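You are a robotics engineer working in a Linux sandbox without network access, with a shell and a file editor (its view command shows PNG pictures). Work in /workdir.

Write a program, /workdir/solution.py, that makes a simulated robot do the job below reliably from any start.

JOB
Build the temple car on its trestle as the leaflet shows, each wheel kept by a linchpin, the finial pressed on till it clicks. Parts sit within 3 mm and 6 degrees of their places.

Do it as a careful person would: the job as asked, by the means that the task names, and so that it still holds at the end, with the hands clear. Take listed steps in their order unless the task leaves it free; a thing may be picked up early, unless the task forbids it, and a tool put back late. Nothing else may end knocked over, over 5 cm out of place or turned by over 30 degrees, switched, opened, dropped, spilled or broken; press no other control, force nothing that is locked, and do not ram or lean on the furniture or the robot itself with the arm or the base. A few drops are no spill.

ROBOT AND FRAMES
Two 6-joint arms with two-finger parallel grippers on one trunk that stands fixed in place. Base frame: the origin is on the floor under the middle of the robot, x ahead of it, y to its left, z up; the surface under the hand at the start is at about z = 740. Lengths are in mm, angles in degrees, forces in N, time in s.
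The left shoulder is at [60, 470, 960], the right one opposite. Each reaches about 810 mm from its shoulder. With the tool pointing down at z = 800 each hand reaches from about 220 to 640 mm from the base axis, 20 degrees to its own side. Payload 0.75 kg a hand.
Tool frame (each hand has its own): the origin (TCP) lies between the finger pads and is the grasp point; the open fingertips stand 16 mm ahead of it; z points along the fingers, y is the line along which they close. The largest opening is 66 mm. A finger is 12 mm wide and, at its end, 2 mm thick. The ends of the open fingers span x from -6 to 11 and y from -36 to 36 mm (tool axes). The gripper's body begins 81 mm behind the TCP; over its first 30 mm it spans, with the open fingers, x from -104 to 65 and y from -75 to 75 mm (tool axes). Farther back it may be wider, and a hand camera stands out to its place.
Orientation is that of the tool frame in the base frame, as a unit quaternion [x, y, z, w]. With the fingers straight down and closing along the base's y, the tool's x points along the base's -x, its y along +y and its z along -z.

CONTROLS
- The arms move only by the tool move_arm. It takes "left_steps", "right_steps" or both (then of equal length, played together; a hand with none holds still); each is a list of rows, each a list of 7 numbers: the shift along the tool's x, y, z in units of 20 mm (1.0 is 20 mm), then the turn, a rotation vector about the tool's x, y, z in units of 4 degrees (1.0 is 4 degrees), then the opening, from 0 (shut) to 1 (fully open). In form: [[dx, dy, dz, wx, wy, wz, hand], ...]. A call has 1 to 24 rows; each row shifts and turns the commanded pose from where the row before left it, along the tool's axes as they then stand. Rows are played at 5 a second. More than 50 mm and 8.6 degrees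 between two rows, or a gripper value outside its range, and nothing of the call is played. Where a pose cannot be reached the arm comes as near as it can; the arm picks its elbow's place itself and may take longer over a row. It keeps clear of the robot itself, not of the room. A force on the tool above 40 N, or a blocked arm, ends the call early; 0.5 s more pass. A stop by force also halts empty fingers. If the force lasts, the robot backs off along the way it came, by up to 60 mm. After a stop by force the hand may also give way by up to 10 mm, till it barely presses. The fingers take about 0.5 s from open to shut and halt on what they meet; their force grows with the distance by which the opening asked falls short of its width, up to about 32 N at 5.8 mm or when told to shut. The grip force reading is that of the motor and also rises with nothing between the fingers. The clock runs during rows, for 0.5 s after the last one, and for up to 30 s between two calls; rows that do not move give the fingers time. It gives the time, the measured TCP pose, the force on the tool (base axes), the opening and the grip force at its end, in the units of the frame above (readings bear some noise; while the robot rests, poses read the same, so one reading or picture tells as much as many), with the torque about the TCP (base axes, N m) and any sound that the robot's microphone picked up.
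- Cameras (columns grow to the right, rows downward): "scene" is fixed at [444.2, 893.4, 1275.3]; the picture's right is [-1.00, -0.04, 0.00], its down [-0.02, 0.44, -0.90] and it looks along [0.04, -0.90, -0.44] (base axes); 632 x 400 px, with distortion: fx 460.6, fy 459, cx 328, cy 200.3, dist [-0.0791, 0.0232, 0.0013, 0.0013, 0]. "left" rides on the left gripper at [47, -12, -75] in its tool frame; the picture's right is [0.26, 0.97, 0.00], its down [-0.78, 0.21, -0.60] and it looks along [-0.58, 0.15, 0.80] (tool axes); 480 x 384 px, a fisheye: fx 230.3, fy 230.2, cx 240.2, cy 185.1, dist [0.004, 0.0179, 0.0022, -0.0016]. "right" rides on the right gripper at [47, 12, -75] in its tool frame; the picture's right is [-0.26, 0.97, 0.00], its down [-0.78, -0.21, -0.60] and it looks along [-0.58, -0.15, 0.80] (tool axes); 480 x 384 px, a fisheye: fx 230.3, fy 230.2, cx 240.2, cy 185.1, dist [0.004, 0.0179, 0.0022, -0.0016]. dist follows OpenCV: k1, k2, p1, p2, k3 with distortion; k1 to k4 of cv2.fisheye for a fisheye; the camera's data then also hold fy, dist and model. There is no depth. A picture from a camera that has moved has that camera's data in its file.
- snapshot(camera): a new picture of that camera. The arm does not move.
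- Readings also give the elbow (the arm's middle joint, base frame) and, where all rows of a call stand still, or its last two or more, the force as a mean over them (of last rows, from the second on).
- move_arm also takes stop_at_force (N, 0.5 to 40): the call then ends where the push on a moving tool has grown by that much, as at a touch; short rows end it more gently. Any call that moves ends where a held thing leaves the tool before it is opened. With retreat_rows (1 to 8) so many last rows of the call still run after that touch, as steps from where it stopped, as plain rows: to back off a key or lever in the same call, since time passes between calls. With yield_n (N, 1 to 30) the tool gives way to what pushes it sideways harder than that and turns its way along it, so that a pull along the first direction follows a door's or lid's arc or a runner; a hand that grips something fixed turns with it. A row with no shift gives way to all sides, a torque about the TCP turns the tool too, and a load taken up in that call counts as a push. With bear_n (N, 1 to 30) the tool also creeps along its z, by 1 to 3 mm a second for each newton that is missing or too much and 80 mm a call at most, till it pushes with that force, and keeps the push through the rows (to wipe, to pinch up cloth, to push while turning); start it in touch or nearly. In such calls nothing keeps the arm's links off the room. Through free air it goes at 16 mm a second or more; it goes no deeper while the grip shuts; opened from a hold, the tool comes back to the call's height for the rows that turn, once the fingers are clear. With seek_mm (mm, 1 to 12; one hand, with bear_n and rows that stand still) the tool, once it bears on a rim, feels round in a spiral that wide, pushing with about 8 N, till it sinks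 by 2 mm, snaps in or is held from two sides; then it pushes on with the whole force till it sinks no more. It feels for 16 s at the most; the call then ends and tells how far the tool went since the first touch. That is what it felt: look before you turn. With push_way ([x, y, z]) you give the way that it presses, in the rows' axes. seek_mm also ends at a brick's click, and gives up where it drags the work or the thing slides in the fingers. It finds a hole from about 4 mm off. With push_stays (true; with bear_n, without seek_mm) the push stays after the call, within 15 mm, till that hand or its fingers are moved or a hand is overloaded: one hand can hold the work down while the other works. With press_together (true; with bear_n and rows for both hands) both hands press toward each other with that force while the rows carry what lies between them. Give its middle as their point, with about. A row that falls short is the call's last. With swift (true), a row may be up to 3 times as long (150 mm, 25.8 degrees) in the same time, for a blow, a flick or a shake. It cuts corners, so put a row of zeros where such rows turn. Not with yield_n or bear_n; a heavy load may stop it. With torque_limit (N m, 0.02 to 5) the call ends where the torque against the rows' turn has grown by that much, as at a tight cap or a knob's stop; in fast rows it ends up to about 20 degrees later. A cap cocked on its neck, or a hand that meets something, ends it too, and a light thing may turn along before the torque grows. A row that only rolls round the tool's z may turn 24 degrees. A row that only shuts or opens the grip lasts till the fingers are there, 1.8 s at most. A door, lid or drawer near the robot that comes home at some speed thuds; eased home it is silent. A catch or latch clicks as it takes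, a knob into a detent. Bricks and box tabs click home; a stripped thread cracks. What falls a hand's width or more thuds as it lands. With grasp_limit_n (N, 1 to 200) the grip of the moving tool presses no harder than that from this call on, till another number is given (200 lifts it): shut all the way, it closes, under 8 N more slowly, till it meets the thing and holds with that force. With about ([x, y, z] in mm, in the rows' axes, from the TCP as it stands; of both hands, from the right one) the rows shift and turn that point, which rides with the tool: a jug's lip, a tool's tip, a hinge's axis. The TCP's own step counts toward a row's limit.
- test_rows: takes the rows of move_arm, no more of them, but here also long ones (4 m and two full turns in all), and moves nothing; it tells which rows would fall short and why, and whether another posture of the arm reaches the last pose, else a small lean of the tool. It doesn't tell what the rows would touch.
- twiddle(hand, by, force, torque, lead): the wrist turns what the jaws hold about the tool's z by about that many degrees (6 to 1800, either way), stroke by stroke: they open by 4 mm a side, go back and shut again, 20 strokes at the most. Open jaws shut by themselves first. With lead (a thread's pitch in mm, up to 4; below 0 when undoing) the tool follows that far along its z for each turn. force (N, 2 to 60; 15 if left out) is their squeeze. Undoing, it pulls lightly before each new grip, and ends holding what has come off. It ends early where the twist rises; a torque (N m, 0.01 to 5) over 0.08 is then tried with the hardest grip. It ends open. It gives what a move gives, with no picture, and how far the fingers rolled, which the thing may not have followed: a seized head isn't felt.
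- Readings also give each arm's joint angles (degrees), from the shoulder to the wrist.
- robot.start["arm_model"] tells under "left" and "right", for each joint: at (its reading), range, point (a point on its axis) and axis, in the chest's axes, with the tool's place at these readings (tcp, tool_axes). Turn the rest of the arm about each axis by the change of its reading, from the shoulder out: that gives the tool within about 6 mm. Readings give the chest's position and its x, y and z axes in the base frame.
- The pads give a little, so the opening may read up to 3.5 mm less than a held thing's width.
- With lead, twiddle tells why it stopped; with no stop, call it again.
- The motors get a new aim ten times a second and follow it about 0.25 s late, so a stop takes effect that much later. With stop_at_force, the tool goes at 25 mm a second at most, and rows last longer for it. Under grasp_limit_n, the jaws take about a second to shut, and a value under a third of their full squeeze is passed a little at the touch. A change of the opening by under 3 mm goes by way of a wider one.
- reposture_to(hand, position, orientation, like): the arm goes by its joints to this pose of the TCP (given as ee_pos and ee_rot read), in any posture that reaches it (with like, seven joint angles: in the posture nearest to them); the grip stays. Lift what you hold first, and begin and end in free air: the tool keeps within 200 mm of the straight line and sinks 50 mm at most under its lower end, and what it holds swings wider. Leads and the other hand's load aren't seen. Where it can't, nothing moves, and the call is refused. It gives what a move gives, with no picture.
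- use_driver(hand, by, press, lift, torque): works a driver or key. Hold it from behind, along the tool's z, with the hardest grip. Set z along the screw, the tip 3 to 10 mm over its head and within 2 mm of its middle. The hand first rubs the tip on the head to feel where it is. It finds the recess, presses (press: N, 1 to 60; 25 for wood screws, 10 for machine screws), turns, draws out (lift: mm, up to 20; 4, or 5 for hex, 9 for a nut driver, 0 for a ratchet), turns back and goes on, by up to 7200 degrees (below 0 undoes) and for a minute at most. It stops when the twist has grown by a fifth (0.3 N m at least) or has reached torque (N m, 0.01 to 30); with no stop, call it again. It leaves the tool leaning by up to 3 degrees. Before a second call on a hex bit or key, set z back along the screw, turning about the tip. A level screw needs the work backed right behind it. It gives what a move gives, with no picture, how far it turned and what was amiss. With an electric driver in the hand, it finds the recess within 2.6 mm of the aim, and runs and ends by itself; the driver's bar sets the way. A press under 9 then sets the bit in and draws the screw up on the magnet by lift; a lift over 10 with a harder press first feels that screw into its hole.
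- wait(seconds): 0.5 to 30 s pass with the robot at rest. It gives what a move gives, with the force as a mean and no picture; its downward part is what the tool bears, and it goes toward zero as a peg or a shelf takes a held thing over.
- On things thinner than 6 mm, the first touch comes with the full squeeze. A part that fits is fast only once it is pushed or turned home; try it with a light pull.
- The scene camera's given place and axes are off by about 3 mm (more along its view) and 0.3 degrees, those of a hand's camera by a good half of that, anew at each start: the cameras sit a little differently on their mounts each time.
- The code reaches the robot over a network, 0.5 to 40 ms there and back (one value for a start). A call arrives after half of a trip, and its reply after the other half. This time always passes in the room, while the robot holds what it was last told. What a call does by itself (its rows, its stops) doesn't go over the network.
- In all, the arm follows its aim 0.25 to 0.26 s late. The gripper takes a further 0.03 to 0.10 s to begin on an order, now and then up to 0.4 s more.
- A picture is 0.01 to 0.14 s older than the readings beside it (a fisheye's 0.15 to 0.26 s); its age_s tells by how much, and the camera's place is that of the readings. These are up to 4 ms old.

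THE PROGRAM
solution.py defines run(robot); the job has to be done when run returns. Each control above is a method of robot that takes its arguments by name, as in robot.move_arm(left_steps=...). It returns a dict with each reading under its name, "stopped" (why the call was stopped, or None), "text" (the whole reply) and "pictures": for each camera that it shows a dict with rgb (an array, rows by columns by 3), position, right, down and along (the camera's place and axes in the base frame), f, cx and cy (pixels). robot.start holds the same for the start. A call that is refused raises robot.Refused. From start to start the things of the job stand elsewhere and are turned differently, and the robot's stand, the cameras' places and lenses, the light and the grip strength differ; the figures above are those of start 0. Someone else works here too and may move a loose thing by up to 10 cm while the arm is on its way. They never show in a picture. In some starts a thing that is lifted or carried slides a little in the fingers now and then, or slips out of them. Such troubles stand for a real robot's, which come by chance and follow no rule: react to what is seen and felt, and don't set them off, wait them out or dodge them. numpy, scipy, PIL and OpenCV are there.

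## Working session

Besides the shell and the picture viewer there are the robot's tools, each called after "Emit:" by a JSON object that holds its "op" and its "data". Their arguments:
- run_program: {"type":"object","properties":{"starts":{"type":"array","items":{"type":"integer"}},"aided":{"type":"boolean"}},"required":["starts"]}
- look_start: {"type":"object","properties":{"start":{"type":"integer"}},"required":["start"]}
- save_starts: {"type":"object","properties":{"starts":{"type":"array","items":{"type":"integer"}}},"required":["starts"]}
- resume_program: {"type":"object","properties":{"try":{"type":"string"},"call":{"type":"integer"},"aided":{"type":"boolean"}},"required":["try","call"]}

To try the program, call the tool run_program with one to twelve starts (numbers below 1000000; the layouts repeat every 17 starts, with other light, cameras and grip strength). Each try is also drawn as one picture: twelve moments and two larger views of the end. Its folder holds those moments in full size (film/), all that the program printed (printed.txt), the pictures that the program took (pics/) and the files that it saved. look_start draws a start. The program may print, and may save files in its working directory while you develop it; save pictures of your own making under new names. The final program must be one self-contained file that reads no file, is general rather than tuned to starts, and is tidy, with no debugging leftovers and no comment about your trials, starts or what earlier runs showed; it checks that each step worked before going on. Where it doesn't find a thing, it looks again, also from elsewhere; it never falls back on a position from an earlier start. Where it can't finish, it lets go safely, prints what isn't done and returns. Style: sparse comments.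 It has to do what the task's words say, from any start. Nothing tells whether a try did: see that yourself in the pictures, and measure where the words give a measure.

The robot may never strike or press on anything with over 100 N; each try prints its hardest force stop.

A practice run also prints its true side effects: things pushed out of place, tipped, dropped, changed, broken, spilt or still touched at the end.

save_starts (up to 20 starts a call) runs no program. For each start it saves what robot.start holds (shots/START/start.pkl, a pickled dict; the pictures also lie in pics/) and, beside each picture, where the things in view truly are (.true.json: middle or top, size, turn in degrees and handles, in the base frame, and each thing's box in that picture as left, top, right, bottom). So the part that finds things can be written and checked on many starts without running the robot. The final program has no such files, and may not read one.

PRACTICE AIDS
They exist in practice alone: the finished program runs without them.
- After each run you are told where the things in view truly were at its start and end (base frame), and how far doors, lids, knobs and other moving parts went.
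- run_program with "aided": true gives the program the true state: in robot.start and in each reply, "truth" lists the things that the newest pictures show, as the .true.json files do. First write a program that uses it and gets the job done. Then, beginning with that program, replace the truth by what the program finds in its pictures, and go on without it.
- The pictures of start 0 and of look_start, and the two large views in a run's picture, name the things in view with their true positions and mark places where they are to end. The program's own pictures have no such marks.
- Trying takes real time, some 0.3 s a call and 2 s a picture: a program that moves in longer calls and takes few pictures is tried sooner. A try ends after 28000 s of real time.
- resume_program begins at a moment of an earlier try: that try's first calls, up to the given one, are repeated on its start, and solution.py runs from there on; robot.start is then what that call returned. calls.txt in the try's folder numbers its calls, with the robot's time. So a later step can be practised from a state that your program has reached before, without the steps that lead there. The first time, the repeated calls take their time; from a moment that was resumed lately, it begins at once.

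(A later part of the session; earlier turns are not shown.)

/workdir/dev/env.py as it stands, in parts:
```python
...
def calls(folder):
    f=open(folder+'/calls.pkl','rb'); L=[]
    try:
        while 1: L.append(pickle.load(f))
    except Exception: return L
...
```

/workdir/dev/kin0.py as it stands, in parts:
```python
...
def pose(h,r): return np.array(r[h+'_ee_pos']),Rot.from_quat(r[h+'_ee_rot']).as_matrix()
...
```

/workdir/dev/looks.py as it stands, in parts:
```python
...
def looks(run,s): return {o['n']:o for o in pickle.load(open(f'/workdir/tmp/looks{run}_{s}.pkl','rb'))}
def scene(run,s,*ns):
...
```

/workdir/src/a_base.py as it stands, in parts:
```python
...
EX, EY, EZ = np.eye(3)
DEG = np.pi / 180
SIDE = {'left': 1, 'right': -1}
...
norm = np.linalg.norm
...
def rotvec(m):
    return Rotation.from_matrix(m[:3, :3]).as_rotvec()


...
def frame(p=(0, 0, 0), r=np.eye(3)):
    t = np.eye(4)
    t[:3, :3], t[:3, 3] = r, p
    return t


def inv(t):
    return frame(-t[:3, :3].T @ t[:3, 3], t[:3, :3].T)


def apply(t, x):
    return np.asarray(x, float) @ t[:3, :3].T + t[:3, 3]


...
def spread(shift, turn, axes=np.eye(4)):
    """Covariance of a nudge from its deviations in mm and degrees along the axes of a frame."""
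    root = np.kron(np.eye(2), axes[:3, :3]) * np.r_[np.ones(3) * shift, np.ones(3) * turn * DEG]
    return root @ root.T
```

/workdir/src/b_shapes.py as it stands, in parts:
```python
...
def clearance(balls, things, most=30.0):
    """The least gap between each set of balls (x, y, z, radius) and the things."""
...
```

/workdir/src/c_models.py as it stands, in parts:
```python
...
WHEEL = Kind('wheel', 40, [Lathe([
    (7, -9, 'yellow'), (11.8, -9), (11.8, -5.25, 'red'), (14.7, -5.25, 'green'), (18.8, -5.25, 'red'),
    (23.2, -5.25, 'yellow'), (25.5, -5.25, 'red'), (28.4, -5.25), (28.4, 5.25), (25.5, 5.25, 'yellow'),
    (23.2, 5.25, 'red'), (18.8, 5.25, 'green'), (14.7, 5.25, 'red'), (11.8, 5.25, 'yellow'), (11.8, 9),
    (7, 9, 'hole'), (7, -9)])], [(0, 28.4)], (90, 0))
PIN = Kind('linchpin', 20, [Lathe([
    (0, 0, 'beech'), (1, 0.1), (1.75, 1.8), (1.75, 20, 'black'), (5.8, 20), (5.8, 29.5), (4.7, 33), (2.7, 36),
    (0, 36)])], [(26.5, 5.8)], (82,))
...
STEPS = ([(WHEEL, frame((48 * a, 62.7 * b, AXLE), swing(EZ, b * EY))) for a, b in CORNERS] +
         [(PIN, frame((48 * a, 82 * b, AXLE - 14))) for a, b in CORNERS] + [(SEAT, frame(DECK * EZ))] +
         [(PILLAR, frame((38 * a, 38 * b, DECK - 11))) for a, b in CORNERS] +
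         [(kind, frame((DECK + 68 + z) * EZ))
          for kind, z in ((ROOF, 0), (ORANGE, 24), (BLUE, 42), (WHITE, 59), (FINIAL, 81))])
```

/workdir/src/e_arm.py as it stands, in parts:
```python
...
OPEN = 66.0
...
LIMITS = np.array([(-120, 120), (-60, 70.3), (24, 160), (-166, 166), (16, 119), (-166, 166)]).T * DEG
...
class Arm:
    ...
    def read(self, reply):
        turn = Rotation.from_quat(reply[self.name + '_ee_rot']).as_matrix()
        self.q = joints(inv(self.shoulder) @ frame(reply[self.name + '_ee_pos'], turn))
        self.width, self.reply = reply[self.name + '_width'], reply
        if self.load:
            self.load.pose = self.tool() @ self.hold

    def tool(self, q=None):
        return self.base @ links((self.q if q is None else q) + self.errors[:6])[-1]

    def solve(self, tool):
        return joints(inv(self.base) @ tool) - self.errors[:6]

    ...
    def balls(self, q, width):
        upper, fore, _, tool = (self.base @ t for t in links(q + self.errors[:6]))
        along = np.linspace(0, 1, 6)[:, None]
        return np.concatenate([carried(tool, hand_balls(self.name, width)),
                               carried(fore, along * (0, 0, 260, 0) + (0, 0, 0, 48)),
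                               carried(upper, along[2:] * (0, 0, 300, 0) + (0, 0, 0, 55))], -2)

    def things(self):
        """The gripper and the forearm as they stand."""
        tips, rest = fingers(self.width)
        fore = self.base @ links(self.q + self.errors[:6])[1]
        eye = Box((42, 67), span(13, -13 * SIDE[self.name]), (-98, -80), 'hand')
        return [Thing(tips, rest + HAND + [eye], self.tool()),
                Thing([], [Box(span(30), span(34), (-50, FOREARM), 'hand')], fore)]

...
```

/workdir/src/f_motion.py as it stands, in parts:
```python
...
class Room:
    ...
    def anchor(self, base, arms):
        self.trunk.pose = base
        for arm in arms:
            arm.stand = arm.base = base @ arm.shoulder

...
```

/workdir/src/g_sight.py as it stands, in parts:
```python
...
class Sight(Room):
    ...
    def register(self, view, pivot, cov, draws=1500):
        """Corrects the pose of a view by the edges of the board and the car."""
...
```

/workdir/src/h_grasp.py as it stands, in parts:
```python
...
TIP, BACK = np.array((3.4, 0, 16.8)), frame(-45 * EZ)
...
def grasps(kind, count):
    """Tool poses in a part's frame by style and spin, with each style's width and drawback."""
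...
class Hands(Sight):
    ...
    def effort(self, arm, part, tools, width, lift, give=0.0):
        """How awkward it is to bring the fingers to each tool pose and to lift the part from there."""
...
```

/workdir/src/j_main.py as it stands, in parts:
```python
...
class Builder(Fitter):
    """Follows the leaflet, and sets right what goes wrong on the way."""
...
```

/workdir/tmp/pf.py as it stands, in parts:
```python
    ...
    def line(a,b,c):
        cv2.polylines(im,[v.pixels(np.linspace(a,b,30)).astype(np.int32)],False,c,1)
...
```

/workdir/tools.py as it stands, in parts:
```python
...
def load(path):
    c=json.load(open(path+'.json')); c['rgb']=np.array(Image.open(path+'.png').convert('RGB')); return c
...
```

View /workdir/tmp/v.png

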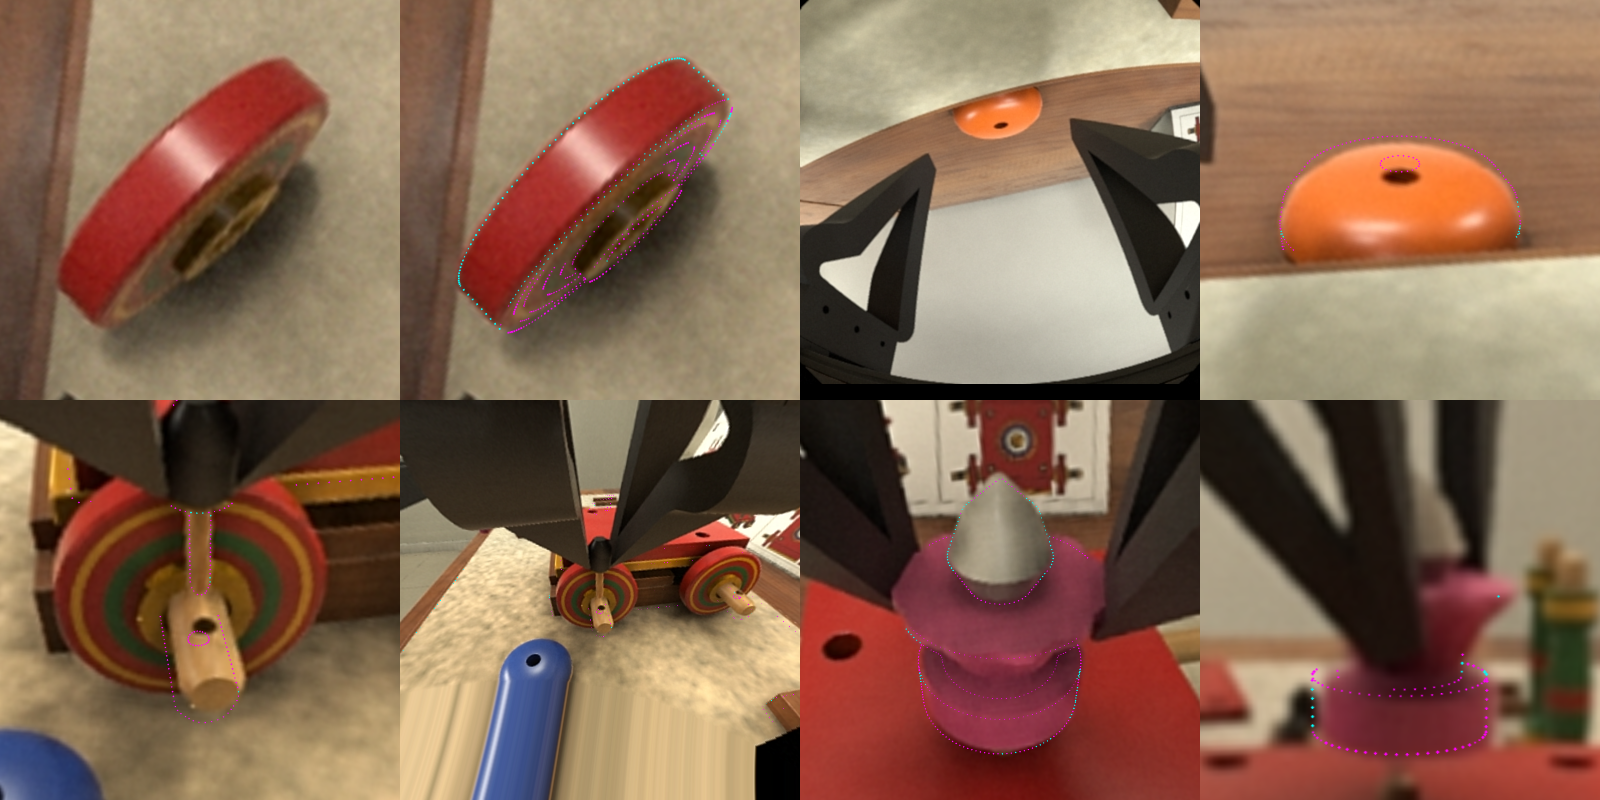

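```bash
cd /workdir && cat > tmp/c4.py <<'EOF'
exec(open('/workdir/dev/looks.py').read())
run=sys.argv[1]
for s in map(int,sys.argv[2:]):
    out=[]
    for n,o in looks(run,s).items():
        w,(v,)=scene(run,s,n)
        w.parts=scene(run,s,max(n,min(k for k in looks(run,s) if k>27)))[0].parts
        fit=w.register(v,v.pose[:3,3],spread(2,.5),600)
        out.append(dict(n=n,cam=o['cam'],q=o['q'],seen=v.pose,cov=fit.cov,share=fit.share,count=fit.count,pre=o['pre'],post=o['pose'],tool=o['hands'][o['cam']=='right'][0]))
    pickle.dump(out,open(f'/workdir/tmp/sights{run}_{s}.pkl','wb'))
EOF
python tmp/c4.py 016 0 1 & python tmp/c4.py 016 3 4; wait
cat > tmp/c5.py <<'EOF'
exec(open('/workdir/dev/env.py').read())
for s in (0,1,3,4):
  for o in pickle.load(open(f'/workdir/tmp/sights016_{s}.pkl','rb'))[12:]:
    X=apply(inv(o['post'])@o['tool'],(0,0,30)); d=[apply(inv(o['seen'])@o[k],X)-X for k in('pre','post')]
    if norm(d[0])>1.2: print(s,o['n'],o['cam'][0],(o['q']/DEG).round(),d[0].round(1),d[1].round(1),(rotvec(inv(o['seen'])@o['pre'])/DEG).round(1),round(o['share'],2),int(o['count']))
EOF
python tmp/c5.py
```

```text
0 30 l [-39.  28.  76.  16.  59. -72.] [-0.1  0.5  1.1] [-0.1  0.4  0.8] [0.3 0.  0.1] 0.7 192
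0 50 r [ 73.  13. 111. -27.  62.  43.] [-0.7 -0.9  0.6] [-0.4 -0.6  0.3] [-0.2  0.   0.1] 0.74 321
0 88 l [-48.  41.  62.  17.  57. -33.] [ 0.8  0.4 -0.9] [ 0.4  0.6 -0.8] [ 0.3  0.1 -0. ] 0.78 314
0 89 r [  28.   44.   73.   65.   54. -116.] [ 0.8  0.6 -0.7] [ 0.4  0.6 -0.6] [ 0.  -0.2  0.1] 0.66 256
0 134 r [  35.   44.   75.   71.   36. -109.] [-0.9 -6.2 -0.7] [-0.8 -5.3 -0. ] [ 0.1 -0.3  0.6] 0.62 170
0 136 r [  16.   40.   86.   61.   46. -102.] [-0.   1.1  0.9] [-0.1  0.2  0.3] [-0.1 -0.  -0. ] 0.73 138
0 152 r [ 38.  51.  55.  38.  39. -56.] [-0.3  2.   0.6] [-0.1  1.2  0.4] [-0.2  0.2  0. ] 0.65 154
0 171 r [ 38.  51.  56.  38.  37. -57.] [-1.  -3.2  0.1] [-0.8 -1.8  0.6] [0.  0.1 0.2] 0.65 150
0 172 l [-22.  34.  77. -48.  58.  67.] [ 1.7 -1.7  2.1] [ 1.5 -1.6  2.1] [ 0.3 -0.1  0.1] 0.76 249
0 196 l [-22.  34.  77. -48.  58.  67.] [ 2.9 -4.6  2.8] [ 2.9 -4.3  2.7] [ 0.5 -0.1 -0.1] 0.81 258
0 240 l [-29.  32.  79. -36.  59.  85.] [ 0.5  0.7 -1.9] [ 0.4  0.9 -1.6] [ 0.2 -0.2 -0.1] 0.81 245
0 241 r [ 35.  42.  74.  60.  50. -39.] [-3.9 -3.4  3.2] [-3.5 -3.1  3.2] [ 0.2 -0.4 -0. ] 0.67 303
0 284 l [-17.  45.  69. -57.  77. 124.] [-1.   0.1  0.6] [-0.7  0.1  0.5] [ 0.2 -0.2  0. ] 0.84 272
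0 304 l [-50.  37.  61.  27.  55. -44.] [-1.4  2.4 -0.2] [-1.3  1.9 -0.2] [ 0.1  0.  -0.1] 0.94 93
0 328 r [  28.   38.   69.   59.   58. -105.] [ 1.   0.4 -1.1] [ 0.8  0.4 -1.1] [-0.1 -0.3  0.1] 0.85 82
0 404 r [ 45.  42.  48.  19.  47. -29.] [ 0.5  1.6 -0.4] [ 0.6  1.5 -0.4] [-0.1  0.1 -0.2] 0.9 113
0 412 l [-22.  22.  98. -89.  53.  35.] [-1.2  0.3 -0. ] [-1.   0.3 -0.1] [-0.  -0.2  0.1] 0.73 187
0 437 l [-22.  22.  98. -89.  53.  35.] [-3.4  0.4 -0.6] [-3.2  0.4 -0.7] [-0.1 -0.4  0.3] 0.73 185
0 524 l [-18.  34.  86. -88.  71.  10.] [-1.8 -1.7 -2.1] [-1.8 -1.7 -2. ] [-0.1 -0.3 -0. ] 0.87 138
0 588 l [-18.  34.  86. -88.  71.  10.] [-2.9 -2.1 -2.4] [-2.8 -2.1 -2.4] [-0.1 -0.4  0. ] 0.86 137
0 652 l [-18.  34.  86. -88.  71.  10.] [-2.9 -2.1 -2.7] [-2.8 -2.1 -2.7] [-0.1 -0.4  0. ] 0.84 134
0 716 l [-18.  34.  86. -88.  71.  10.] [-2.5 -1.9 -2.3] [-2.5 -1.9 -2.3] [-0.1 -0.4 -0.1] 0.79 125
1 44 l [-29.  44.  62. -36.  53.  63.] [ 0.3  2.4 -0.1] [-0.1  0.3 -0.2] [-0.2  0.   0.2] 0.66 210
1 45 r [ 63.  43.  78. -80.  36.  58.] [-0.9 -0.4  0.8] [-0.  -0.2  0.1] [-0.1 -0.1 -0. ] 0.41 122
1 67 l [-26.  37.  70. -37.  53.  68.] [ 0.2 -0.5 -1.2] [ 0.1  0.3 -0.8] [ 0. -0.  0.] 0.72 248
1 68 r [ 63.  43.  78. -80.  36.  58.] [-2.5 -0.3 -0.9] [-1.   0.2 -1. ] [-0.1 -0.1  0. ] 0.48 131
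1 88 l [-45.  49.  54.  12.  43. -25.] [ 1.5 -1.9 -0.7] [ 0.4 -0.1 -0.3] [ 0.3  0.2 -0. ] 0.89 208
1 89 r [  22.   47.   69.   65.   58. -112.] [ 0.8 -0.6  0.9] [ 0.2 -0.1  0.3] [ 0.1 -0.   0.2] 0.68 211
1 113 l [-46.  38.  69.  15.  37. -30.] [-0.4  2.8 -1. ] [ 0.   1.2 -1. ] [ 0.1  0.1 -0.3] 0.88 240
1 114 r [  22.   47.   69.   65.   58. -112.] [ 0.9  0.6 -1.2] [ 0.6  0.6 -1.1] [ 0.1 -0.1  0.2] 0.71 209
1 135 r [ 48.  51.  55.  35.  34. -45.] [ 0.1 -1.2 -0.6] [-0.1 -0.2 -0.2] [0.  0.1 0.1] 0.81 283
1 157 r [ 46.  43.  69.  43.  30. -55.] [-0.2  1.6 -1.3] [-0.   0.7 -1.1] [-0.1  0.   0. ] 0.66 241
1 158 l [-66.  22. 127. 110.  49. -72.] [ 0.2 -0.4 -1.2] [ 0.1  0.1 -0.8] [-0.  -0.1  0.1] 0.73 254
1 177 l [-71.  31. 110.  98.  50. -59.] [-0.1 -0.2  1.2] [-0.2 -0.5  0.9] [-0.2  0.1 -0. ] 0.72 226
1 200 r [ 40.  37.  72.  33.  47. -58.] [-0.1  1.9 -1.6] [ 0.   1.7 -1.2] [-0.1 -0.1 -0. ] 0.75 258
1 201 l [-71.  31. 110.  98.  50. -59.] [ 0.5 -2.  -0.9] [ 0.4 -1.2 -0.7] [-0.  -0.1  0.2] 0.77 215
1 204 l [ 12.  23. 110. -42.  62. 124.] [ 0.4 -1.1 -0.4] [ 0.1 -0.6 -0.1] [0.1 0.  0.1] 0.91 177
1 222 l [-48.  35.  64.  23.  52. -47.] [-0.8  2.2  0.3] [-0.7  1.6  0.3] [ 0.1  0.1 -0.2] 0.96 94
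1 223 r [ 25.  45.  57.  61.  69. -69.] [ 0.1 -1.4  1.1] [-0.1 -1.1  1. ] [-0.   0.2 -0.1] 0.8 196
1 242 l [-50.  29.  71.  24.  51. -50.] [-0.8  1.5 -0.8] [-0.8  1.6 -0.7] [ 0.2  0.2 -0.1] 0.99 142
1 243 r [ 25.  45.  57.  61.  69. -69.] [-0.4 -1.1 -0.8] [-0.2 -0.9 -0.6] [-0.  -0.1 -0.1] 0.81 159
1 246 r [ 28.  45.  84. -61.  21.  85.] [ 0.2 -2.3  0.7] [ 0.2 -2.3  0.7] [ 0.5 -0.1 -0.2] 1.0 36
1 269 l [-41.  41.  40.  -5.  75.   6.] [-0.  -0.4  1.4] [-0.1 -0.4  1.2] [ 0.1  0.  -0. ] 0.92 176
1 295 r [ 29.  37.  86. 108.  57.  14.] [-1.4  3.1  3. ] [-1.1  2.5  2.7] [-0.3 -0.2  0.2] 0.81 186
1 316 r [ 44.  41.  50.  21.  45. -25.] [0.2 1.8 0.4] [0.3 1.5 0.4] [-0.   0.  -0.1] 0.94 115
1 389 l [-23.  18.  96. -80.  46.  48.] [-5.4  5.3  0.1] [-5.4  4.9  0. ] [-0.5 -0.8  0.3] 0.57 79
1 399 l [-23.  18.  96. -80.  46.  48.] [-5.5  5.3 -0.2] [-5.4  5.1 -0.2] [-0.4 -0.9  0.3] 0.63 87
1 466 l [-23.  18.  96. -80.  46.  48.] [-6.4  5.6 -0.3] [-6.4  5.4 -0.4] [-0.5 -0.8  0.3] 0.55 76
1 477 l [-23.  18.  96. -80.  46.  48.] [-6.6  5.  -0.2] [-6.5  4.8 -0.3] [-0.3 -0.9  0.2] 0.64 83
3 83 r [ 73.  57.  53. -67.  49.  72.] [-2.9  0.3 -0.1] [-1.9  0.5 -0.4] [ 0.3 -0.4 -0.3] 0.77 334
3 103 r [ 37.  50.  69.  22.  28. -82.] [-0.1 -1.1 -1.5] [-0.4 -0.6 -0.9] [0.3 0.  0.4] 0.59 102
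3 128 r [ 40.  47.  67.  18.  31. -74.] [-1.1  1.5 -0.9] [-0.5  0.6 -1. ] [-0.1 -0.1 -0.1] 0.71 162
3 129 l [-73.  52.  71.  78.  63. -36.] [ 1.9 -0.8 -0.2] [ 0.9 -0.4 -0.7] [-0.1 -0.   0.1] 0.69 167
3 229 r [ 34.  62.  38.  28.  61. -69.] [-1.5  2.  -0.5] [-1.1  1.2 -0.5] [-0.1 -0.1 -0.1] 0.74 143
3 252 r [ 32.  56.  47.  30.  59. -74.] [ 0.1 -1.  -0.8] [-0.2 -0.3 -0.6] [-0.1  0.1  0.2] 0.73 147
3 253 l [-60.  42.  78.  68.  40. -11.] [ 3.5  1.5 -0.4] [ 2.6  1.4 -0.5] [ 0.   0.1 -0.2] 0.68 187
3 272 l [-40.  43.  65.   1.  72.  49.] [-0.1  1.2 -1.4] [-0.2  0.9 -1.3] [0.  0.3 0.1] 0.66 145
3 294 r [ 79.  54.  67. -84.  53.  29.] [-0.4 -0.8 -1.2] [-0.4 -0.5 -1.1] [ 0.2 -0.  -0. ] 0.76 194
3 317 r [ 47.  51.  51.   3.  66. -44.] [-1.9  2.4 -0.8] [-1.7  2.1 -0.7] [-0.3  0.  -0.1] 0.75 153
3 339 r [ 46.  47.  56.   4.  65. -45.] [-0.5  1.  -0.7] [-0.6  1.  -0.6] [0.  0.1 0.2] 0.73 186
4 69 l [-24.  47.  67. -36.  40.  90.] [ 0.6  0.3 -1.1] [ 0.3  0.1 -0.9] [ 0.1 -0.1 -0.1] 0.74 176
4 70 r [51. 39. 58. -2. 43. 62.] [-1.8  1.2 -0.3] [-0.6  1.1 -0.4] [ 0.1 -0.2 -0. ] 0.62 188
4 72 r [ 55.  19. 119. -55.  35. 101.] [ 1.5  0.2 -0.5] [-0.   0.2 -0.1] [0.2 0.2 0.2] 0.89 98
4 116 r [ 36.  57.  51.  20.  37. -74.] [-0.8  1.2 -1. ] [-0.2  0.6 -1.2] [-0.2  0.2  0.1] 0.62 132
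4 117 l [-62.  48.  72.  68.  50. -56.] [ 1.4  0.6 -1.1] [ 0.6  0.6 -1.2] [0.2 0.1 0.1] 0.6 162
4 121 l [-56.  27.  97.  36.  78.  25.] [-0.6 -1.1 -1.3] [-0.6 -0.8 -1.1] [0.  0.1 0.1] 0.82 288
4 180 l [-68.  49.  75.  68.  55. -62.] [ 2.5 -0.1  0.3] [ 1.9 -0.  -0.1] [0.4 0.3 0.2] 0.67 190
4 183 l [-11.  36.  84. -34.  59. -87.] [-0.7 -0.7  0.7] [-0.5 -0.5  0.6] [ 0.1  0.  -0. ] 0.77 166
4 224 l [ -22.   56.   42.  -27.   69. -122.] [-0.3  1.2 -1. ] [-0.4  0.9 -1.1] [ 0.   0.2 -0. ] 0.65 233
4 225 r [ 63.  50.  66. -75.  35. 113.] [-0.6  1.1  0.7] [-0.3  0.7  0.1] [0.2 0.  0. ] 0.66 286
4 227 l [ -26.   44.   64.   -6.   73. -117.] [ 0.2 -0.9  0.8] [ 0.1 -0.6  0.7] [ 0.2 -0.   0.1] 0.73 140
4 267 l [ -34.   53.   45.   -5.   85. -126.] [ 0.5  1.5 -1.5] [ 0.3  1.3 -1.6] [0.3 0.2 0.1] 0.6 122
4 268 r [ 73.  43.  79. -81.  42. 127.] [-1.1 -4.   1.1] [-0.8 -3.6  1.1] [ 0.2 -0.1 -0.1] 0.81 305
4 288 r [ 35.  52.  55.  33.  57. -69.] [-0.9  3.6  0.2] [-0.7  2.7  0. ] [-0.1  0.  -0.2] 0.82 159
4 289 l [-67.  44.  80.  69.  53. -63.] [-1.3  0.   0.6] [-0.9  0.   0.6] [ 0.1  0.  -0. ] 0.76 192
4 316 r [ 35.  51.  58.  34.  55. -70.] [ 0.3 -3.5  0.7] [-0.  -2.5  0.9] [ 0.2 -0.   0.2] 0.77 175
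4 323 r [ 34.  50.  61.  43.  53. -78.] [-0.5  0.9  1. ] [-0.3  0.2  0.8] [ 0.1  0.1 -0.1] 0.76 156
4 348 r [ 30.  46.  71.  49.  51. -88.] [-0.3  1.1 -0.6] [-0.3  0.9 -0.5] [ 0.  -0.   0.1] 0.79 136
4 349 l [-67.  44.  80.  69.  53. -63.] [0.6 2.3 0.1] [ 0.6  2.  -0. ] [ 0.1  0.1 -0.2] 0.73 176
```

```bash
cd /workdir && python - <<'EOF'
exec(open('/workdir/dev/env.py').read())
L=calls('/workdir/runs/016_start0')
for i in range(104,135):
    n,k,r=L[i]
    if n!='snapshot': print(i,list(k)[0][0],r['clock'],r['left_ee_pos'],r['right_ee_pos'],r['right_joint angles'])
    else: p=r['pictures'][k['camera']]; print(i,k,p['position'],p.get('age_s'),[x for x in r if x!='truth'])
L=calls('/workdir/runs/016_start4')
for i in range(284,292):
    n,k,r=L[i]
    if n!='snapshot': print(i,list(k)[0][0],r['clock'],r['left_ee_pos'],r['right_ee_pos'],r['right_joint angles'])
    else: p=r['pictures'][k['camera']]; print(i,k,p['position'],p.get('age_s'))
EOF
```

```text
104 l 171.0 [549.0, 84.6, 883.5] [510.7, -59.2, 884.6] [28.4, 44.1, 0.0, 72.8, 65.1, 54.4, -115.5]
105 l 171.8 [548.5, 83.3, 880.2] [510.7, -59.2, 884.6] [28.4, 44.1, 0.0, 72.8, 65.1, 54.4, -115.5]
106 l 172.5 [548.6, 83.6, 876.3] [510.7, -59.2, 884.5] [28.4, 44.1, 0.0, 72.8, 65.1, 54.4, -115.5]
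107 r 174.3 [548.4, 83.7, 875.6] [519.8, -16.8, 880.0] [34.7, 43.6, 0.0, 75.1, 70.6, 36.1, -108.7]
108 {'camera': 'left'} [516.8 159.7 913.7] 0.229 ['stopped', 'text', 'taken', 'pictures']
109 {'camera': 'right'} [ 499.3 -104.9  882.5] 0.212 ['stopped', 'text', 'taken', 'pictures']
110 l 176.0 [547.5, 83.4, 875.3] [519.6, -16.8, 880.3] [34.7, 43.6, 0.0, 75.1, 70.6, 36.1, -108.7]
111 l 176.8 [548.2, 82.8, 874.6] [519.6, -16.8, 880.5] [34.7, 43.5, 0.0, 75.2, 70.6, 36.0, -108.7]
112 l 177.6 [547.3, 83.4, 871.5] [519.5, -16.8, 880.8] [34.7, 43.5, 0.0, 75.2, 70.6, 36.0, -108.7]
113 l 178.6 [546.8, 83.4, 868.2] [519.4, -16.7, 881.0] [34.7, 43.5, 0.0, 75.2, 70.6, 36.0, -108.7]
114 l 179.3 [548.9, 83.9, 868.4] [519.4, -16.7, 881.2] [34.7, 43.5, 0.0, 75.2, 70.6, 36.0, -108.7]
115 l 180.1 [547.9, 84.1, 867.2] [519.2, -16.7, 881.3] [34.7, 43.4, 0.0, 75.2, 70.6, 36.0, -108.7]
116 l 180.8 [547.0, 83.0, 864.0] [519.1, -17.0, 880.9] [34.7, 43.4, 0.0, 75.2, 70.3, 36.0, -108.5]
117 l 181.6 [547.2, 82.9, 863.4] [519.1, -17.1, 881.1] [34.7, 43.4, 0.0, 75.2, 70.2, 36.0, -108.5]
118 l 182.3 [547.5, 83.4, 862.5] [519.1, -17.0, 881.4] [34.8, 43.4, 0.0, 75.2, 70.2, 36.0, -108.5]
119 l 183.1 [547.8, 83.2, 862.3] [519.2, -16.9, 881.7] [34.8, 43.3, 0.0, 75.2, 70.2, 36.0, -108.5]
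120 l 183.8 [547.4, 83.3, 858.6] [519.2, -16.8, 882.0] [34.8, 43.3, 0.0, 75.2, 70.2, 36.0, -108.5]
121 l 184.6 [547.1, 83.3, 855.6] [519.2, -16.7, 882.3] [34.8, 43.3, 0.0, 75.2, 70.2, 36.0, -108.5]
122 l 185.4 [546.8, 82.9, 853.7] [519.5, -16.6, 882.8] [34.8, 43.3, 0.0, 75.2, 70.2, 36.0, -108.5]
123 l 186.1 [546.8, 82.7, 853.6] [519.5, -16.6, 883.1] [34.8, 43.2, 0.0, 75.2, 70.2, 36.0, -108.5]
124 l 186.9 [546.8, 82.7, 853.6] [519.5, -16.2, 883.3] [34.8, 43.2, 0.0, 75.2, 70.2, 36.0, -108.5]
125 l 187.8 [547.9, 82.4, 856.2] [519.6, -16.2, 883.6] [34.8, 43.2, 0.0, 75.2, 70.1, 36.0, -108.5]
126 l 189.0 [549.3, 82.2, 858.2] [519.5, -16.2, 884.2] [34.8, 43.2, 0.0, 75.1, 70.1, 36.0, -108.5]
127 l 189.9 [548.9, 84.7, 857.5] [519.5, -16.2, 884.5] [34.8, 43.1, 0.0, 75.1, 70.1, 36.0, -108.5]
128 l 190.7 [548.5, 85.6, 862.1] [519.8, -16.3, 884.6] [34.8, 43.1, 0.0, 75.1, 70.1, 36.0, -108.5]
129 l 191.4 [548.6, 86.7, 866.2] [519.8, -16.3, 884.8] [34.8, 43.1, 0.0, 75.1, 70.1, 36.0, -108.4]
130 l 192.6 [544.8, 97.3, 880.2] [519.7, -16.2, 885.2] [34.8, 43.1, 0.0, 75.1, 70.1, 36.0, -108.4]
131 l 193.8 [541.6, 108.1, 892.5] [519.7, -16.2, 885.5] [34.8, 43.0, 0.0, 75.1, 70.1, 36.0, -108.4]
132 l 194.9 [539.0, 116.7, 907.2] [519.5, -16.2, 885.9] [34.8, 43.0, 0.0, 75.1, 70.1, 36.0, -108.4]
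133 {'camera': 'left'} [506.6 194.  943.1] 0.237 ['stopped', 'text', 'taken', 'pictures']
134 {'camera': 'right'} [ 499.4 -104.6  888. ] 0.187 ['stopped', 'text', 'taken', 'pictures']
284 r 364.6 [518.4, 135.2, 865.2] [514.6, -35.9, 844.1] [35.4, 51.7, 0.0, 55.5, 32.9, 56.9, -68.9]
285 r 365.4 [518.4, 135.2, 865.4] [514.0, -35.8, 842.3] [35.4, 51.9, 0.0, 55.5, 33.1, 56.9, -68.9]
286 l 371.2 [429.4, 90.1, 869.1] [512.8, -36.5, 839.5] [35.4, 52.0, 0.0, 55.8, 33.1, 56.8, -68.9]
287 l 373.7 [418.9, 7.0, 848.3] [512.3, -36.4, 838.9] [35.4, 52.0, 0.0, 55.9, 33.1, 56.7, -68.9]
288 {'camera': 'right'} [ 501.2 -117.6  876.5] 0.19
289 {'camera': 'left'} [332.8  33.8 857.8] 0.224
290 r 375.4 [419.0, 6.8, 848.5] [514.1, -36.8, 840.1] [35.4, 51.5, 0.0, 56.8, 33.1, 55.4, -69.6]
291 r 376.1 [419.0, 6.7, 848.5] [514.0, -34.9, 840.3] [35.6, 51.4, 0.0, 56.9, 33.1, 55.0, -70.3]
```

```bash
cd /workdir && cat > tmp/c6.py <<'EOF'
exec(open('/workdir/dev/env.py').read())
class R: start=pickle.load(open('shots/0/start.pkl','rb'))
for off in eval(sys.argv[1]):
    w=Builder(R); w.fences=[w.leaflet]; w.anchor(frame(-np.r_[np.array((514,48))+off,758]),w.arms); line=[]
    for K,g in STEPS:
        p=min([p for p in w.parts if p.kind is K and p.goal is None],key=lambda p:0 if p.pose is None else norm(p.middle-g[:3,3])); r=[]
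        for a in w.arms:
            if K in(WHEEL,PIN) and g[1,3]*SIDE[a.name]<0: continue
            for count,give in((24,0),(48,0),(72,0),(72,2),(72,4)):
                tools,widths,c=grasps(K,count); e=w.effort(a,p,g@tools,np.minimum(widths+9,OPEN),g[:3,2]*(K.depth+20),give)+c
                if np.isfinite(e).any(): break
            t=tools.reshape(-1,4,4)[np.isfinite(e).ravel()]; tl=np.arctan2(-t[:,2,0],-t[:,2,2])/DEG
            r.append(f'{a.name[0]}{e.min():.1f}'+(f'[{tl.min():.0f},{tl.max():.0f}]' if len(t) else '')+(f'({count},{give})' if count>24 and len(t) else ''))
        line.append(K.name[:4]+' '+' '.join(r)); p.pose=p.goal=g
    print(off,' | '.join(line))
EOF
python tmp/c6.py "[(0,0),(0,100),(8,108),(50,0)]" & python tmp/c6.py "[(0,-100),(0,50),(50,-50),(58,8)]"; wait
```

```text
(0, 0) whee l3.2[-72,-60] | whee r3.5[-72,-60] | whee l0.9[-96,96] | whee r1.0[-96,84] | linc l2.0[-24,60] | linc r3.5[-24,36] | linc l1.4[-48,72] | linc r1.4[-48,72] | lotu l1.2[-60,72] r1.4[-60,72] | pill l0.7[-72,96] r1.6[-72,84] | pill l1.0[-72,84] r0.9[-72,96] | pill l0.6[-72,96] r1.0[-72,108] | pill l0.7[-72,84] r0.7[-72,96] | roof l0.7[-96,84] r0.8[-96,84] | oran l1.7[-84,96] r1.9[-84,96] | blue l2.1[-96,96] r2.2[-96,96] | whit l1.7[-96,108] r1.8[-96,108] | fini l2.7[-96,108] r2.8[-96,108]
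(0, 100) whee l2.8[-72,84] | whee rinf | whee l0.9[-96,108] | whee r1.6[-84,72] | linc l1.5[-24,60] | linc r4.3[48,48] | linc l1.3[-48,72] | linc r1.6[-48,72] | lotu l1.1[-60,72] r3.6[-60,72] | pill l0.7[-72,96] rinf | pill l0.7[-72,84] r2.1[-72,96] | pill l0.6[-72,96] r2.7[-72,84] | pill l0.6[-72,96] r1.1[-72,108] | roof l0.6[-96,84] r1.6[-84,84] | oran l1.7[-84,96] r3.1[-84,96] | blue l2.1[-96,96] r2.9[-84,96] | whit l1.6[-96,108] r2.4[-96,96] | fini l2.4[-96,108] r3.4[-96,96]
(8, 108) whee l2.8[-72,84] | whee rinf | whee l0.9[-96,108] | whee r1.9[-72,72] | linc l1.5[-24,60] | linc r4.5[48,48] | linc l1.3[-48,72] | linc r1.7[-48,72] | lotu l1.1[-60,72] r4.1[-66,72](48,0) | pill l0.7[-72,96] rinf | pill l0.7[-72,84] r2.6[-72,96] | pill l0.6[-72,96] r3.4[-72,84] | pill l0.6[-72,108] r1.2[-72,96] | roof l0.6[-96,84] r2.3[-84,84] | oran l1.7[-84,96] r3.7[-84,96] | blue l2.1[-96,96] r3.3[-84,96] | whit l1.6[-96,108] r2.8[-96,96] | fini l2.4[-96,108] r3.7[-96,96]
(50, 0) whee l3.4[-72,-60] | whee r3.6[-60,-54](48,0) | whee l0.9[-96,96] | whee r1.3[-96,96] | linc l3.2[-24,60] | linc r4.1[-42,42](48,0) | linc l1.4[-48,72] | linc r1.5[-48,72] | lotu l1.3[-60,72] r1.7[-60,72] | pill l0.8[-72,96] r3.2[-60,84] | pill l1.5[-72,84] r1.2[-72,96] | pill l0.7[-72,108] r1.2[-72,108] | pill l0.8[-72,108] r0.8[-72,108] | roof l0.7[-96,84] r1.0[-84,84] | oran l1.8[-84,96] r2.3[-84,96] | blue l2.2[-96,96] r2.4[-96,96] | whit l1.7[-96,108] r1.9[-96,108] | fini l2.8[-96,108] r2.9[-96,108]
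(0, -100) whee l3.5[-72,-60] | whee r3.2[-72,-60] | whee l1.0[-96,84] | whee r0.9[-96,96] | linc l3.7[-24,36] | linc r1.9[-24,60] | linc l1.4[-48,72] | linc r1.4[-48,72] | lotu l1.5[-60,72] r1.2[-60,72] | pill l0.9[-72,96] r0.9[-72,84] | pill l1.9[-72,84] r0.7[-72,96] | pill l0.7[-72,96] r0.7[-72,84] | pill l1.0[-72,108] r0.6[-72,96] | roof l0.8[-96,84] r0.7[-96,84] | oran l1.9[-84,96] r1.7[-84,96] | blue l2.2[-96,96] r2.1[-96,96] | whit l1.8[-96,108] r1.7[-96,108] | fini l2.8[-96,108] r2.7[-96,108]
(0, 50) whee l3.0[-72,84] | whee r2.9[-66,-54](48,0) | whee l0.9[-96,96] | whee r1.2[-96,84] | linc l1.6[-24,60] | linc r4.1[42,42](48,0) | linc l1.3[-48,72] | linc r1.5[-48,72] | lotu l1.2[-60,72] r1.8[-60,72] | pill l0.7[-72,96] r3.9[-60,84] | pill l0.8[-72,84] r1.2[-72,96] | pill l0.6[-72,96] r1.4[-72,96] | pill l0.7[-72,84] r0.9[-72,108] | roof l0.6[-96,84] r1.0[-84,84] | oran l1.7[-84,96] r2.2[-84,96] | blue l2.1[-96,96] r2.5[-96,96] | whit l1.6[-96,108] r2.0[-96,108] | fini l2.5[-96,108] r3.0[-96,108]
(50, -50) whee l3.9[-60,-60] | whee r3.8[-60,-60] | whee l1.0[-96,96] | whee r1.0[-96,96] | linc l4.1[-42,42](48,0) | linc r4.1[-42,42](48,0) | linc l1.4[-48,72] | linc r1.4[-48,72] | lotu l1.4[-60,72] r1.4[-60,72] | pill l1.0[-72,96] r1.6[-72,84] | pill l2.1[-72,84] r1.0[-72,96] | pill l0.7[-72,108] r0.9[-72,108] | pill l1.0[-72,108] r0.7[-72,108] | roof l0.8[-96,84] r0.8[-96,84] | oran l1.9[-84,96] r1.9[-84,96] | blue l2.2[-96,96] r2.2[-96,96] | whit l1.8[-96,108] r1.8[-96,108] | fini l2.8[-96,108] r2.8[-96,108]
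(58, 8) whee l3.4[-72,-60] | whee r4.8[-56,-56](72,0) | whee l0.9[-96,96] | whee r1.4[-96,96] | linc l3.3[-24,60] | linc r4.1[-42,42](48,0) | linc l1.4[-48,72] | linc r1.5[-48,72] | lotu l1.3[-60,72] r1.9[-60,72] | pill l0.8[-72,96] r3.8[72,84] | pill l1.5[-72,84] r1.4[-72,96] | pill l0.7[-72,108] r1.4[-72,96] | pill l0.8[-72,108] r0.9[-72,108] | roof l0.7[-96,84] r1.1[-84,84] | oran l1.8[-84,96] r2.4[-84,96] | blue l2.2[-96,96] r2.5[-96,96] | whit l1.7[-96,108] r2.0[-96,108] | fini l2.8[-96,108] r3.0[-96,108]
```

```bash
cd /workdir && cat > tmp/c7.py <<'EOF'
exec(open('/workdir/dev/env.py').read())
class R: start=pickle.load(open('shots/0/start.pkl','rb'))
def study(off,i,arm,N=5):
    w=Builder(R); w.fences=[w.leaflet]; w.anchor(frame(-np.r_[np.array((514,48))+off,758]),w.arms); a=w.arms[arm]
    for K,g in STEPS[:i+1]:
        p=min([p for p in w.parts if p.kind is K and p.goal is None],key=lambda p:0 if p.pose is None else norm(p.middle-g[:3,3])); p.pose=p.goal=g
    tools,widths,c=grasps(K,72); tools=tools.reshape(-1,4,4); T=g@tools; W=min(widths.max()+9,66)
    q=a.solve(np.array([T,T@frame(-18*EZ),T@BACK,frame(g[:3,2]*(K.depth+20))@T,frame(g[:3,2]*(K.depth+12))@T]))
    L=LIMITS.copy(); L[0,4]=8*DEG; L[0,2]=16*DEG
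    ok=(np.nan_to_num(np.minimum(q-L[0],L[1]-q),nan=-1).min(-1)>0).all(0); q=q[:,ok]; T=T[ok]; tools=tools[ok]
    th=w.things(p)+w.fences; B=a.balls(q,W); G=clearance(B,th,12.); m=G[[0,1,2,4]].min(0)
    print(off,K.name,a.name,ok.sum()); seen=set()
    for k in np.argsort(-m)[:3000]:
        tl=round(np.arctan2(-tools[k,2,0],-tools[k,2,2])/DEG); key=(tl//15,round(q[0,k,5]/DEG)//40)
        if key in seen or len(seen)>=N: continue
        seen.add(key); st=[0,1,2,4][G[[0,1,2,4],k].argmin()]; t=min(th,key=lambda t:clearance(B[st,k][None],[t])[0]); b=clearance(B[st,k][:,None],[t]).argmin()
        print('  tilt',tl,'bite',round(float(apply(tools[k],TIP)@tools[k,:3,2]-K.grips[0][0]*tools[k,2,2]),1),T[k,:3,2].round(1),(q[0,k]/DEG).round(),G[:,k].round(1),getattr(t,'kind',None) and t.kind.name or ('board' if t is w.board else 'car' if t is w.car else 'other'),apply(inv(a.tool(q[st,k])),B[st,k,b,:3]).round())
for x in eval(sys.argv[1]): study(*x)
EOF
python tmp/c7.py "[((0,100),1,1),((0,100),1,0),((8,108),1,1),((58,8),1,1)]" > tmp/o1.txt & python tmp/c7.py "[((0,100),5,1),((0,100),5,0),((50,0),5,1),((50,-50),4,0)]" >tmp/o2.txt; wait; cat tmp/o1.txt tmp/o2.txt
```

```text
(0, 100) wheel right 227
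  tilt -48 bite 3.5 [ 0.4  0.7 -0.6] [ 45.  70.  35.  27.  29. -75.] [-0.4  4.2  8.8 -1.1 -1.2] pillar [  4. -52. -49.]
  tilt -44 bite 3.5 [ 0.3  0.7 -0.6] [ 43.  69.  38.  39.  27. -87.] [-6.4  0.2  3.6 -6.4 -6.1] pillar [ 18. -42. -95.]
  tilt 56 bite 3.5 [ 0.5  0.6 -0.6] [ 48.  67.  42.  -4.  20. 128.] [-3.9  8.3 12.  -9.9 -7.2] linchpin [  5. -55. -63.]
  tilt 60 bite 3.5 [ 0.6  0.5 -0.7] [ 49.  68.  38. -13.  26. 137.] [ 0.6  7.3 12.  -8.3 -7.4] pillar [-14.  48. -37.]
  tilt -64 bite 3.5 [ 0.6  0.4 -0.6] [ 52.  70.  35. -29.  28. -29.] [ -6.   -0.2  10.5 -11.9  -9.5] linchpin [ 27.  55. -63.]
(0, 100) wheel left 1874
  tilt 104 bite 6.0 [ 0.3 -0.2 -0.9] [-37.  54.  55.  -3.  50.  57.] [-9.7 -8.4 -2.3 12.  12. ] car [ 13. -48. -37.]
  tilt 116 bite 6.0 [ 0.2 -0.4 -0.9] [-32.  53.  59. -23.  48.  73.] [-10.   -8.4  -3.4   9.9   5.1] car [ 12. -45. -25.]
  tilt -104 bite 3.5 [ 0.3 -0.2 -0.9] [ -36.   53.   57.   -3.   50. -123.] [-10.5  -7.8  -1.   12.   12. ] car [-11.  45. -25.]
  tilt 124 bite 3.5 [-0.  -0.6 -0.8] [-28.  58.  51. -35.  58.  78.] [-10.6  -7.8   1.8   2.5   2.5] car [ 12. -45. -25.]
  tilt 124 bite 6.0 [ 0.1 -0.6 -0.8] [-29.  55.  58. -36.  51.  82.] [-10.8  -9.   -3.4  -0.9  -0.9] car [ 12. -45. -25.]
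(8, 108) wheel right 35
  tilt 52 bite 3.5 [ 0.5  0.6 -0.6] [ 47.  70.  37.   9.  20. 116.] [ -9.1   2.3   6.1 -12.  -10.6] linchpin [-18. -63. -94.]
  tilt -48 bite 3.5 [ 0.5  0.7 -0.6] [ 46.  70.  38.  23.  18. -78.] [ -7.5  -2.3  -1.9 -13.5 -11.7] linchpin [ 18.  63. -95.]
  tilt -56 bite 6.0 [ 0.7  0.6 -0.5] [ 51.  70.  43. -59.  12.  -4.] [-14.2 -13.8  -3.1 -15.3 -15.3] board [ 18.  63. -94.]
  tilt -44 bite 3.5 [ 0.4  0.7 -0.5] [ 45.  70.  40.  42.  17. -97.] [-14.8  -6.7  -6.9 -17.8 -19. ] linchpin [ 18.  63. -94.]
  tilt 56 bite 3.5 [ 0.7  0.6 -0.4] [  51.   69.   48.  -99.   12. -148.] [-15.4 -12.8  -3.8 -21.1 -19.4] board [-18. -63. -94.]
(58, 8) wheel right 595
  tilt -56 bite 3.5 [ 0.4  0.6 -0.8] [ 36.  69.  32.  22.  42. -74.] [ 7.  12.  12.   3.1  3.3] pillar [ 13. -48. -37.]
  tilt -52 bite 6.0 [ 0.3  0.6 -0.7] [ 35.  69.  34.  30.  40. -81.] [ 3.  10.6 12.   0.8  3.5] pillar [ 18. -21. -94.]
  tilt -64 bite 3.5 [ 0.4  0.4 -0.8] [ 39.  68.  33.   5.  40. -61.] [ 7.1 12.  12.  -0.6  0.2] pillar [ 26. -52. -49.]
  tilt 64 bite 3.5 [ 0.4  0.4 -0.8] [ 38.  67.  36.   6.  39. 118.] [ 0.5 12.  12.  -0.3 -0.5] pillar [-17.  52. -49.]
  tilt 68 bite 3.5 [ 0.5  0.4 -0.8] [ 39.  70.  29.  -0.  44. 124.] [ 3.4 12.  12.   0.1 -0.8] pillar [-17.  52. -49.]
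(0, 100) linchpin right 584
  tilt 48 bite 3.5 [ 0.5  0.6 -0.7] [46. 63. 46.  7. 24. -9.] [ 1.1  8.2 12.  12.  10. ] wheel [ 2. 11. 16.]
  tilt 44 bite 3.5 [ 0.4  0.5 -0.7] [46. 66. 38.  5. 32. -7.] [ 0.9  8.4 12.  12.  11.4] wheel [ 2. 11. 16.]
  tilt 48 bite 3.5 [ 0.5  0.5 -0.7] [47. 63. 46. -4. 23.  6.] [ 0.5 11.  12.  12.  12. ] wheel [ 2. 11. 16.]
  tilt 44 bite 3.5 [ 0.5  0.5 -0.7] [47. 66. 38. -3. 32.  4.] [ 0.4 10.3 12.  12.  12. ] wheel [ 2. 11. 16.]
  tilt -44 bite 3.5 [ 0.5  0.4 -0.7] [  49.   65.   41.  -12.   31. -164.] [-0.   9.1 12.  12.  12. ] wheel [  5. -11.  16.]
(0, 100) linchpin left 2567
  tilt 20 bite 3.5 [ 0.  -0.3 -0.9] [-34.  67.  27. -16.  74.  54.] [-1.   1.5 12.  12.  12. ] wheel [10. 17. -5.]
  tilt -20 bite 3.5 [-0.  -0.3 -0.9] [ -33.   68.   26.  -17.   76. -121.] [-1.4  2.2 12.  12.  12. ] wheel [-6. 17. -5.]
  tilt -48 bite 3.5 [ 0.7  0.3 -0.7] [-53.  68.  36.  50.  72.  87.] [-1.5  6.2 12.  12.  11.2] wheel [  2. -11.  16.]
  tilt -44 bite 3.5 [ 0.6  0.3 -0.7] [-52.  68.  34.  45.  72.  91.] [-1.6  5.8 12.  12.  11.4] wheel [  9. -15.   2.]
  tilt 52 bite 3.5 [ 0.7  0.3 -0.6] [-53.  68.  37.  54.  72. -95.] [-1.6  6.6 12.  12.  11. ] wheel [ 5. 11. 16.]
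(50, 0) linchpin right 1182
  tilt 48 bite 3.5 [ 0.5  0.6 -0.7] [ 35.  56.  60.  34.  20. -42.] [ 1.1  8.2 12.  12.  10. ] wheel [ 2. 11. 16.]
  tilt 44 bite 3.5 [ 0.4  0.5 -0.7] [ 35.  57.  55.  23.  26. -32.] [ 0.9  8.4 12.  12.  11.4] wheel [ 2. 11. 16.]
  tilt -40 bite 3.5 [ 0.4  0.5 -0.8] [ 35.  58.  52.  18.  32. 153.] [ 0.8  8.5 12.  12.  12. ] wheel [  5. -11.  16.]
  tilt -32 bite 3.5 [ 0.3  0.4 -0.8] [ 36.  64.  37.  10.  48. 161.] [ 0.7  9.2 12.  12.  12. ] wheel [  5. -11.  16.]
  tilt 48 bite 3.5 [ 0.5  0.5 -0.7] [ 36.  55.  61.  22.  17. -27.] [ 0.5 11.  12.  12.  12. ] wheel [ 2. 11. 16.]
(50, -50) linchpin left 1780
  tilt -24 bite 3.5 [ 0.2 -0.4 -0.9] [ -31.   68.   26.  -14.   66. -142.] [ 1.8  6.9 12.  12.  12. ] pillar [-17. -32. -63.]
  tilt 48 bite 3.5 [ 0.5 -0.6 -0.7] [-31.  51.  71. -50.  19.  61.] [ 1.1  8.2 12.  12.  10. ] wheel [  2. -11.  16.]
  tilt 44 bite 3.5 [ 0.4 -0.5 -0.7] [-31.  52.  67. -35.  23.  46.] [ 0.9  8.4 12.  12.  11.4] wheel [  2. -11.  16.]
  tilt 40 bite 3.5 [ 0.4 -0.5 -0.8] [-32.  53.  62. -25.  29.  36.] [ 0.8  9.6 12.  12.  12. ] wheel [  2. -11.  16.]
  tilt -40 bite 3.5 [ 0.4 -0.5 -0.8] [ -31.   52.   64.  -26.   28. -142.] [ 0.8  8.5 12.  12.  12. ] wheel [ 5. 11. 16.]
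```

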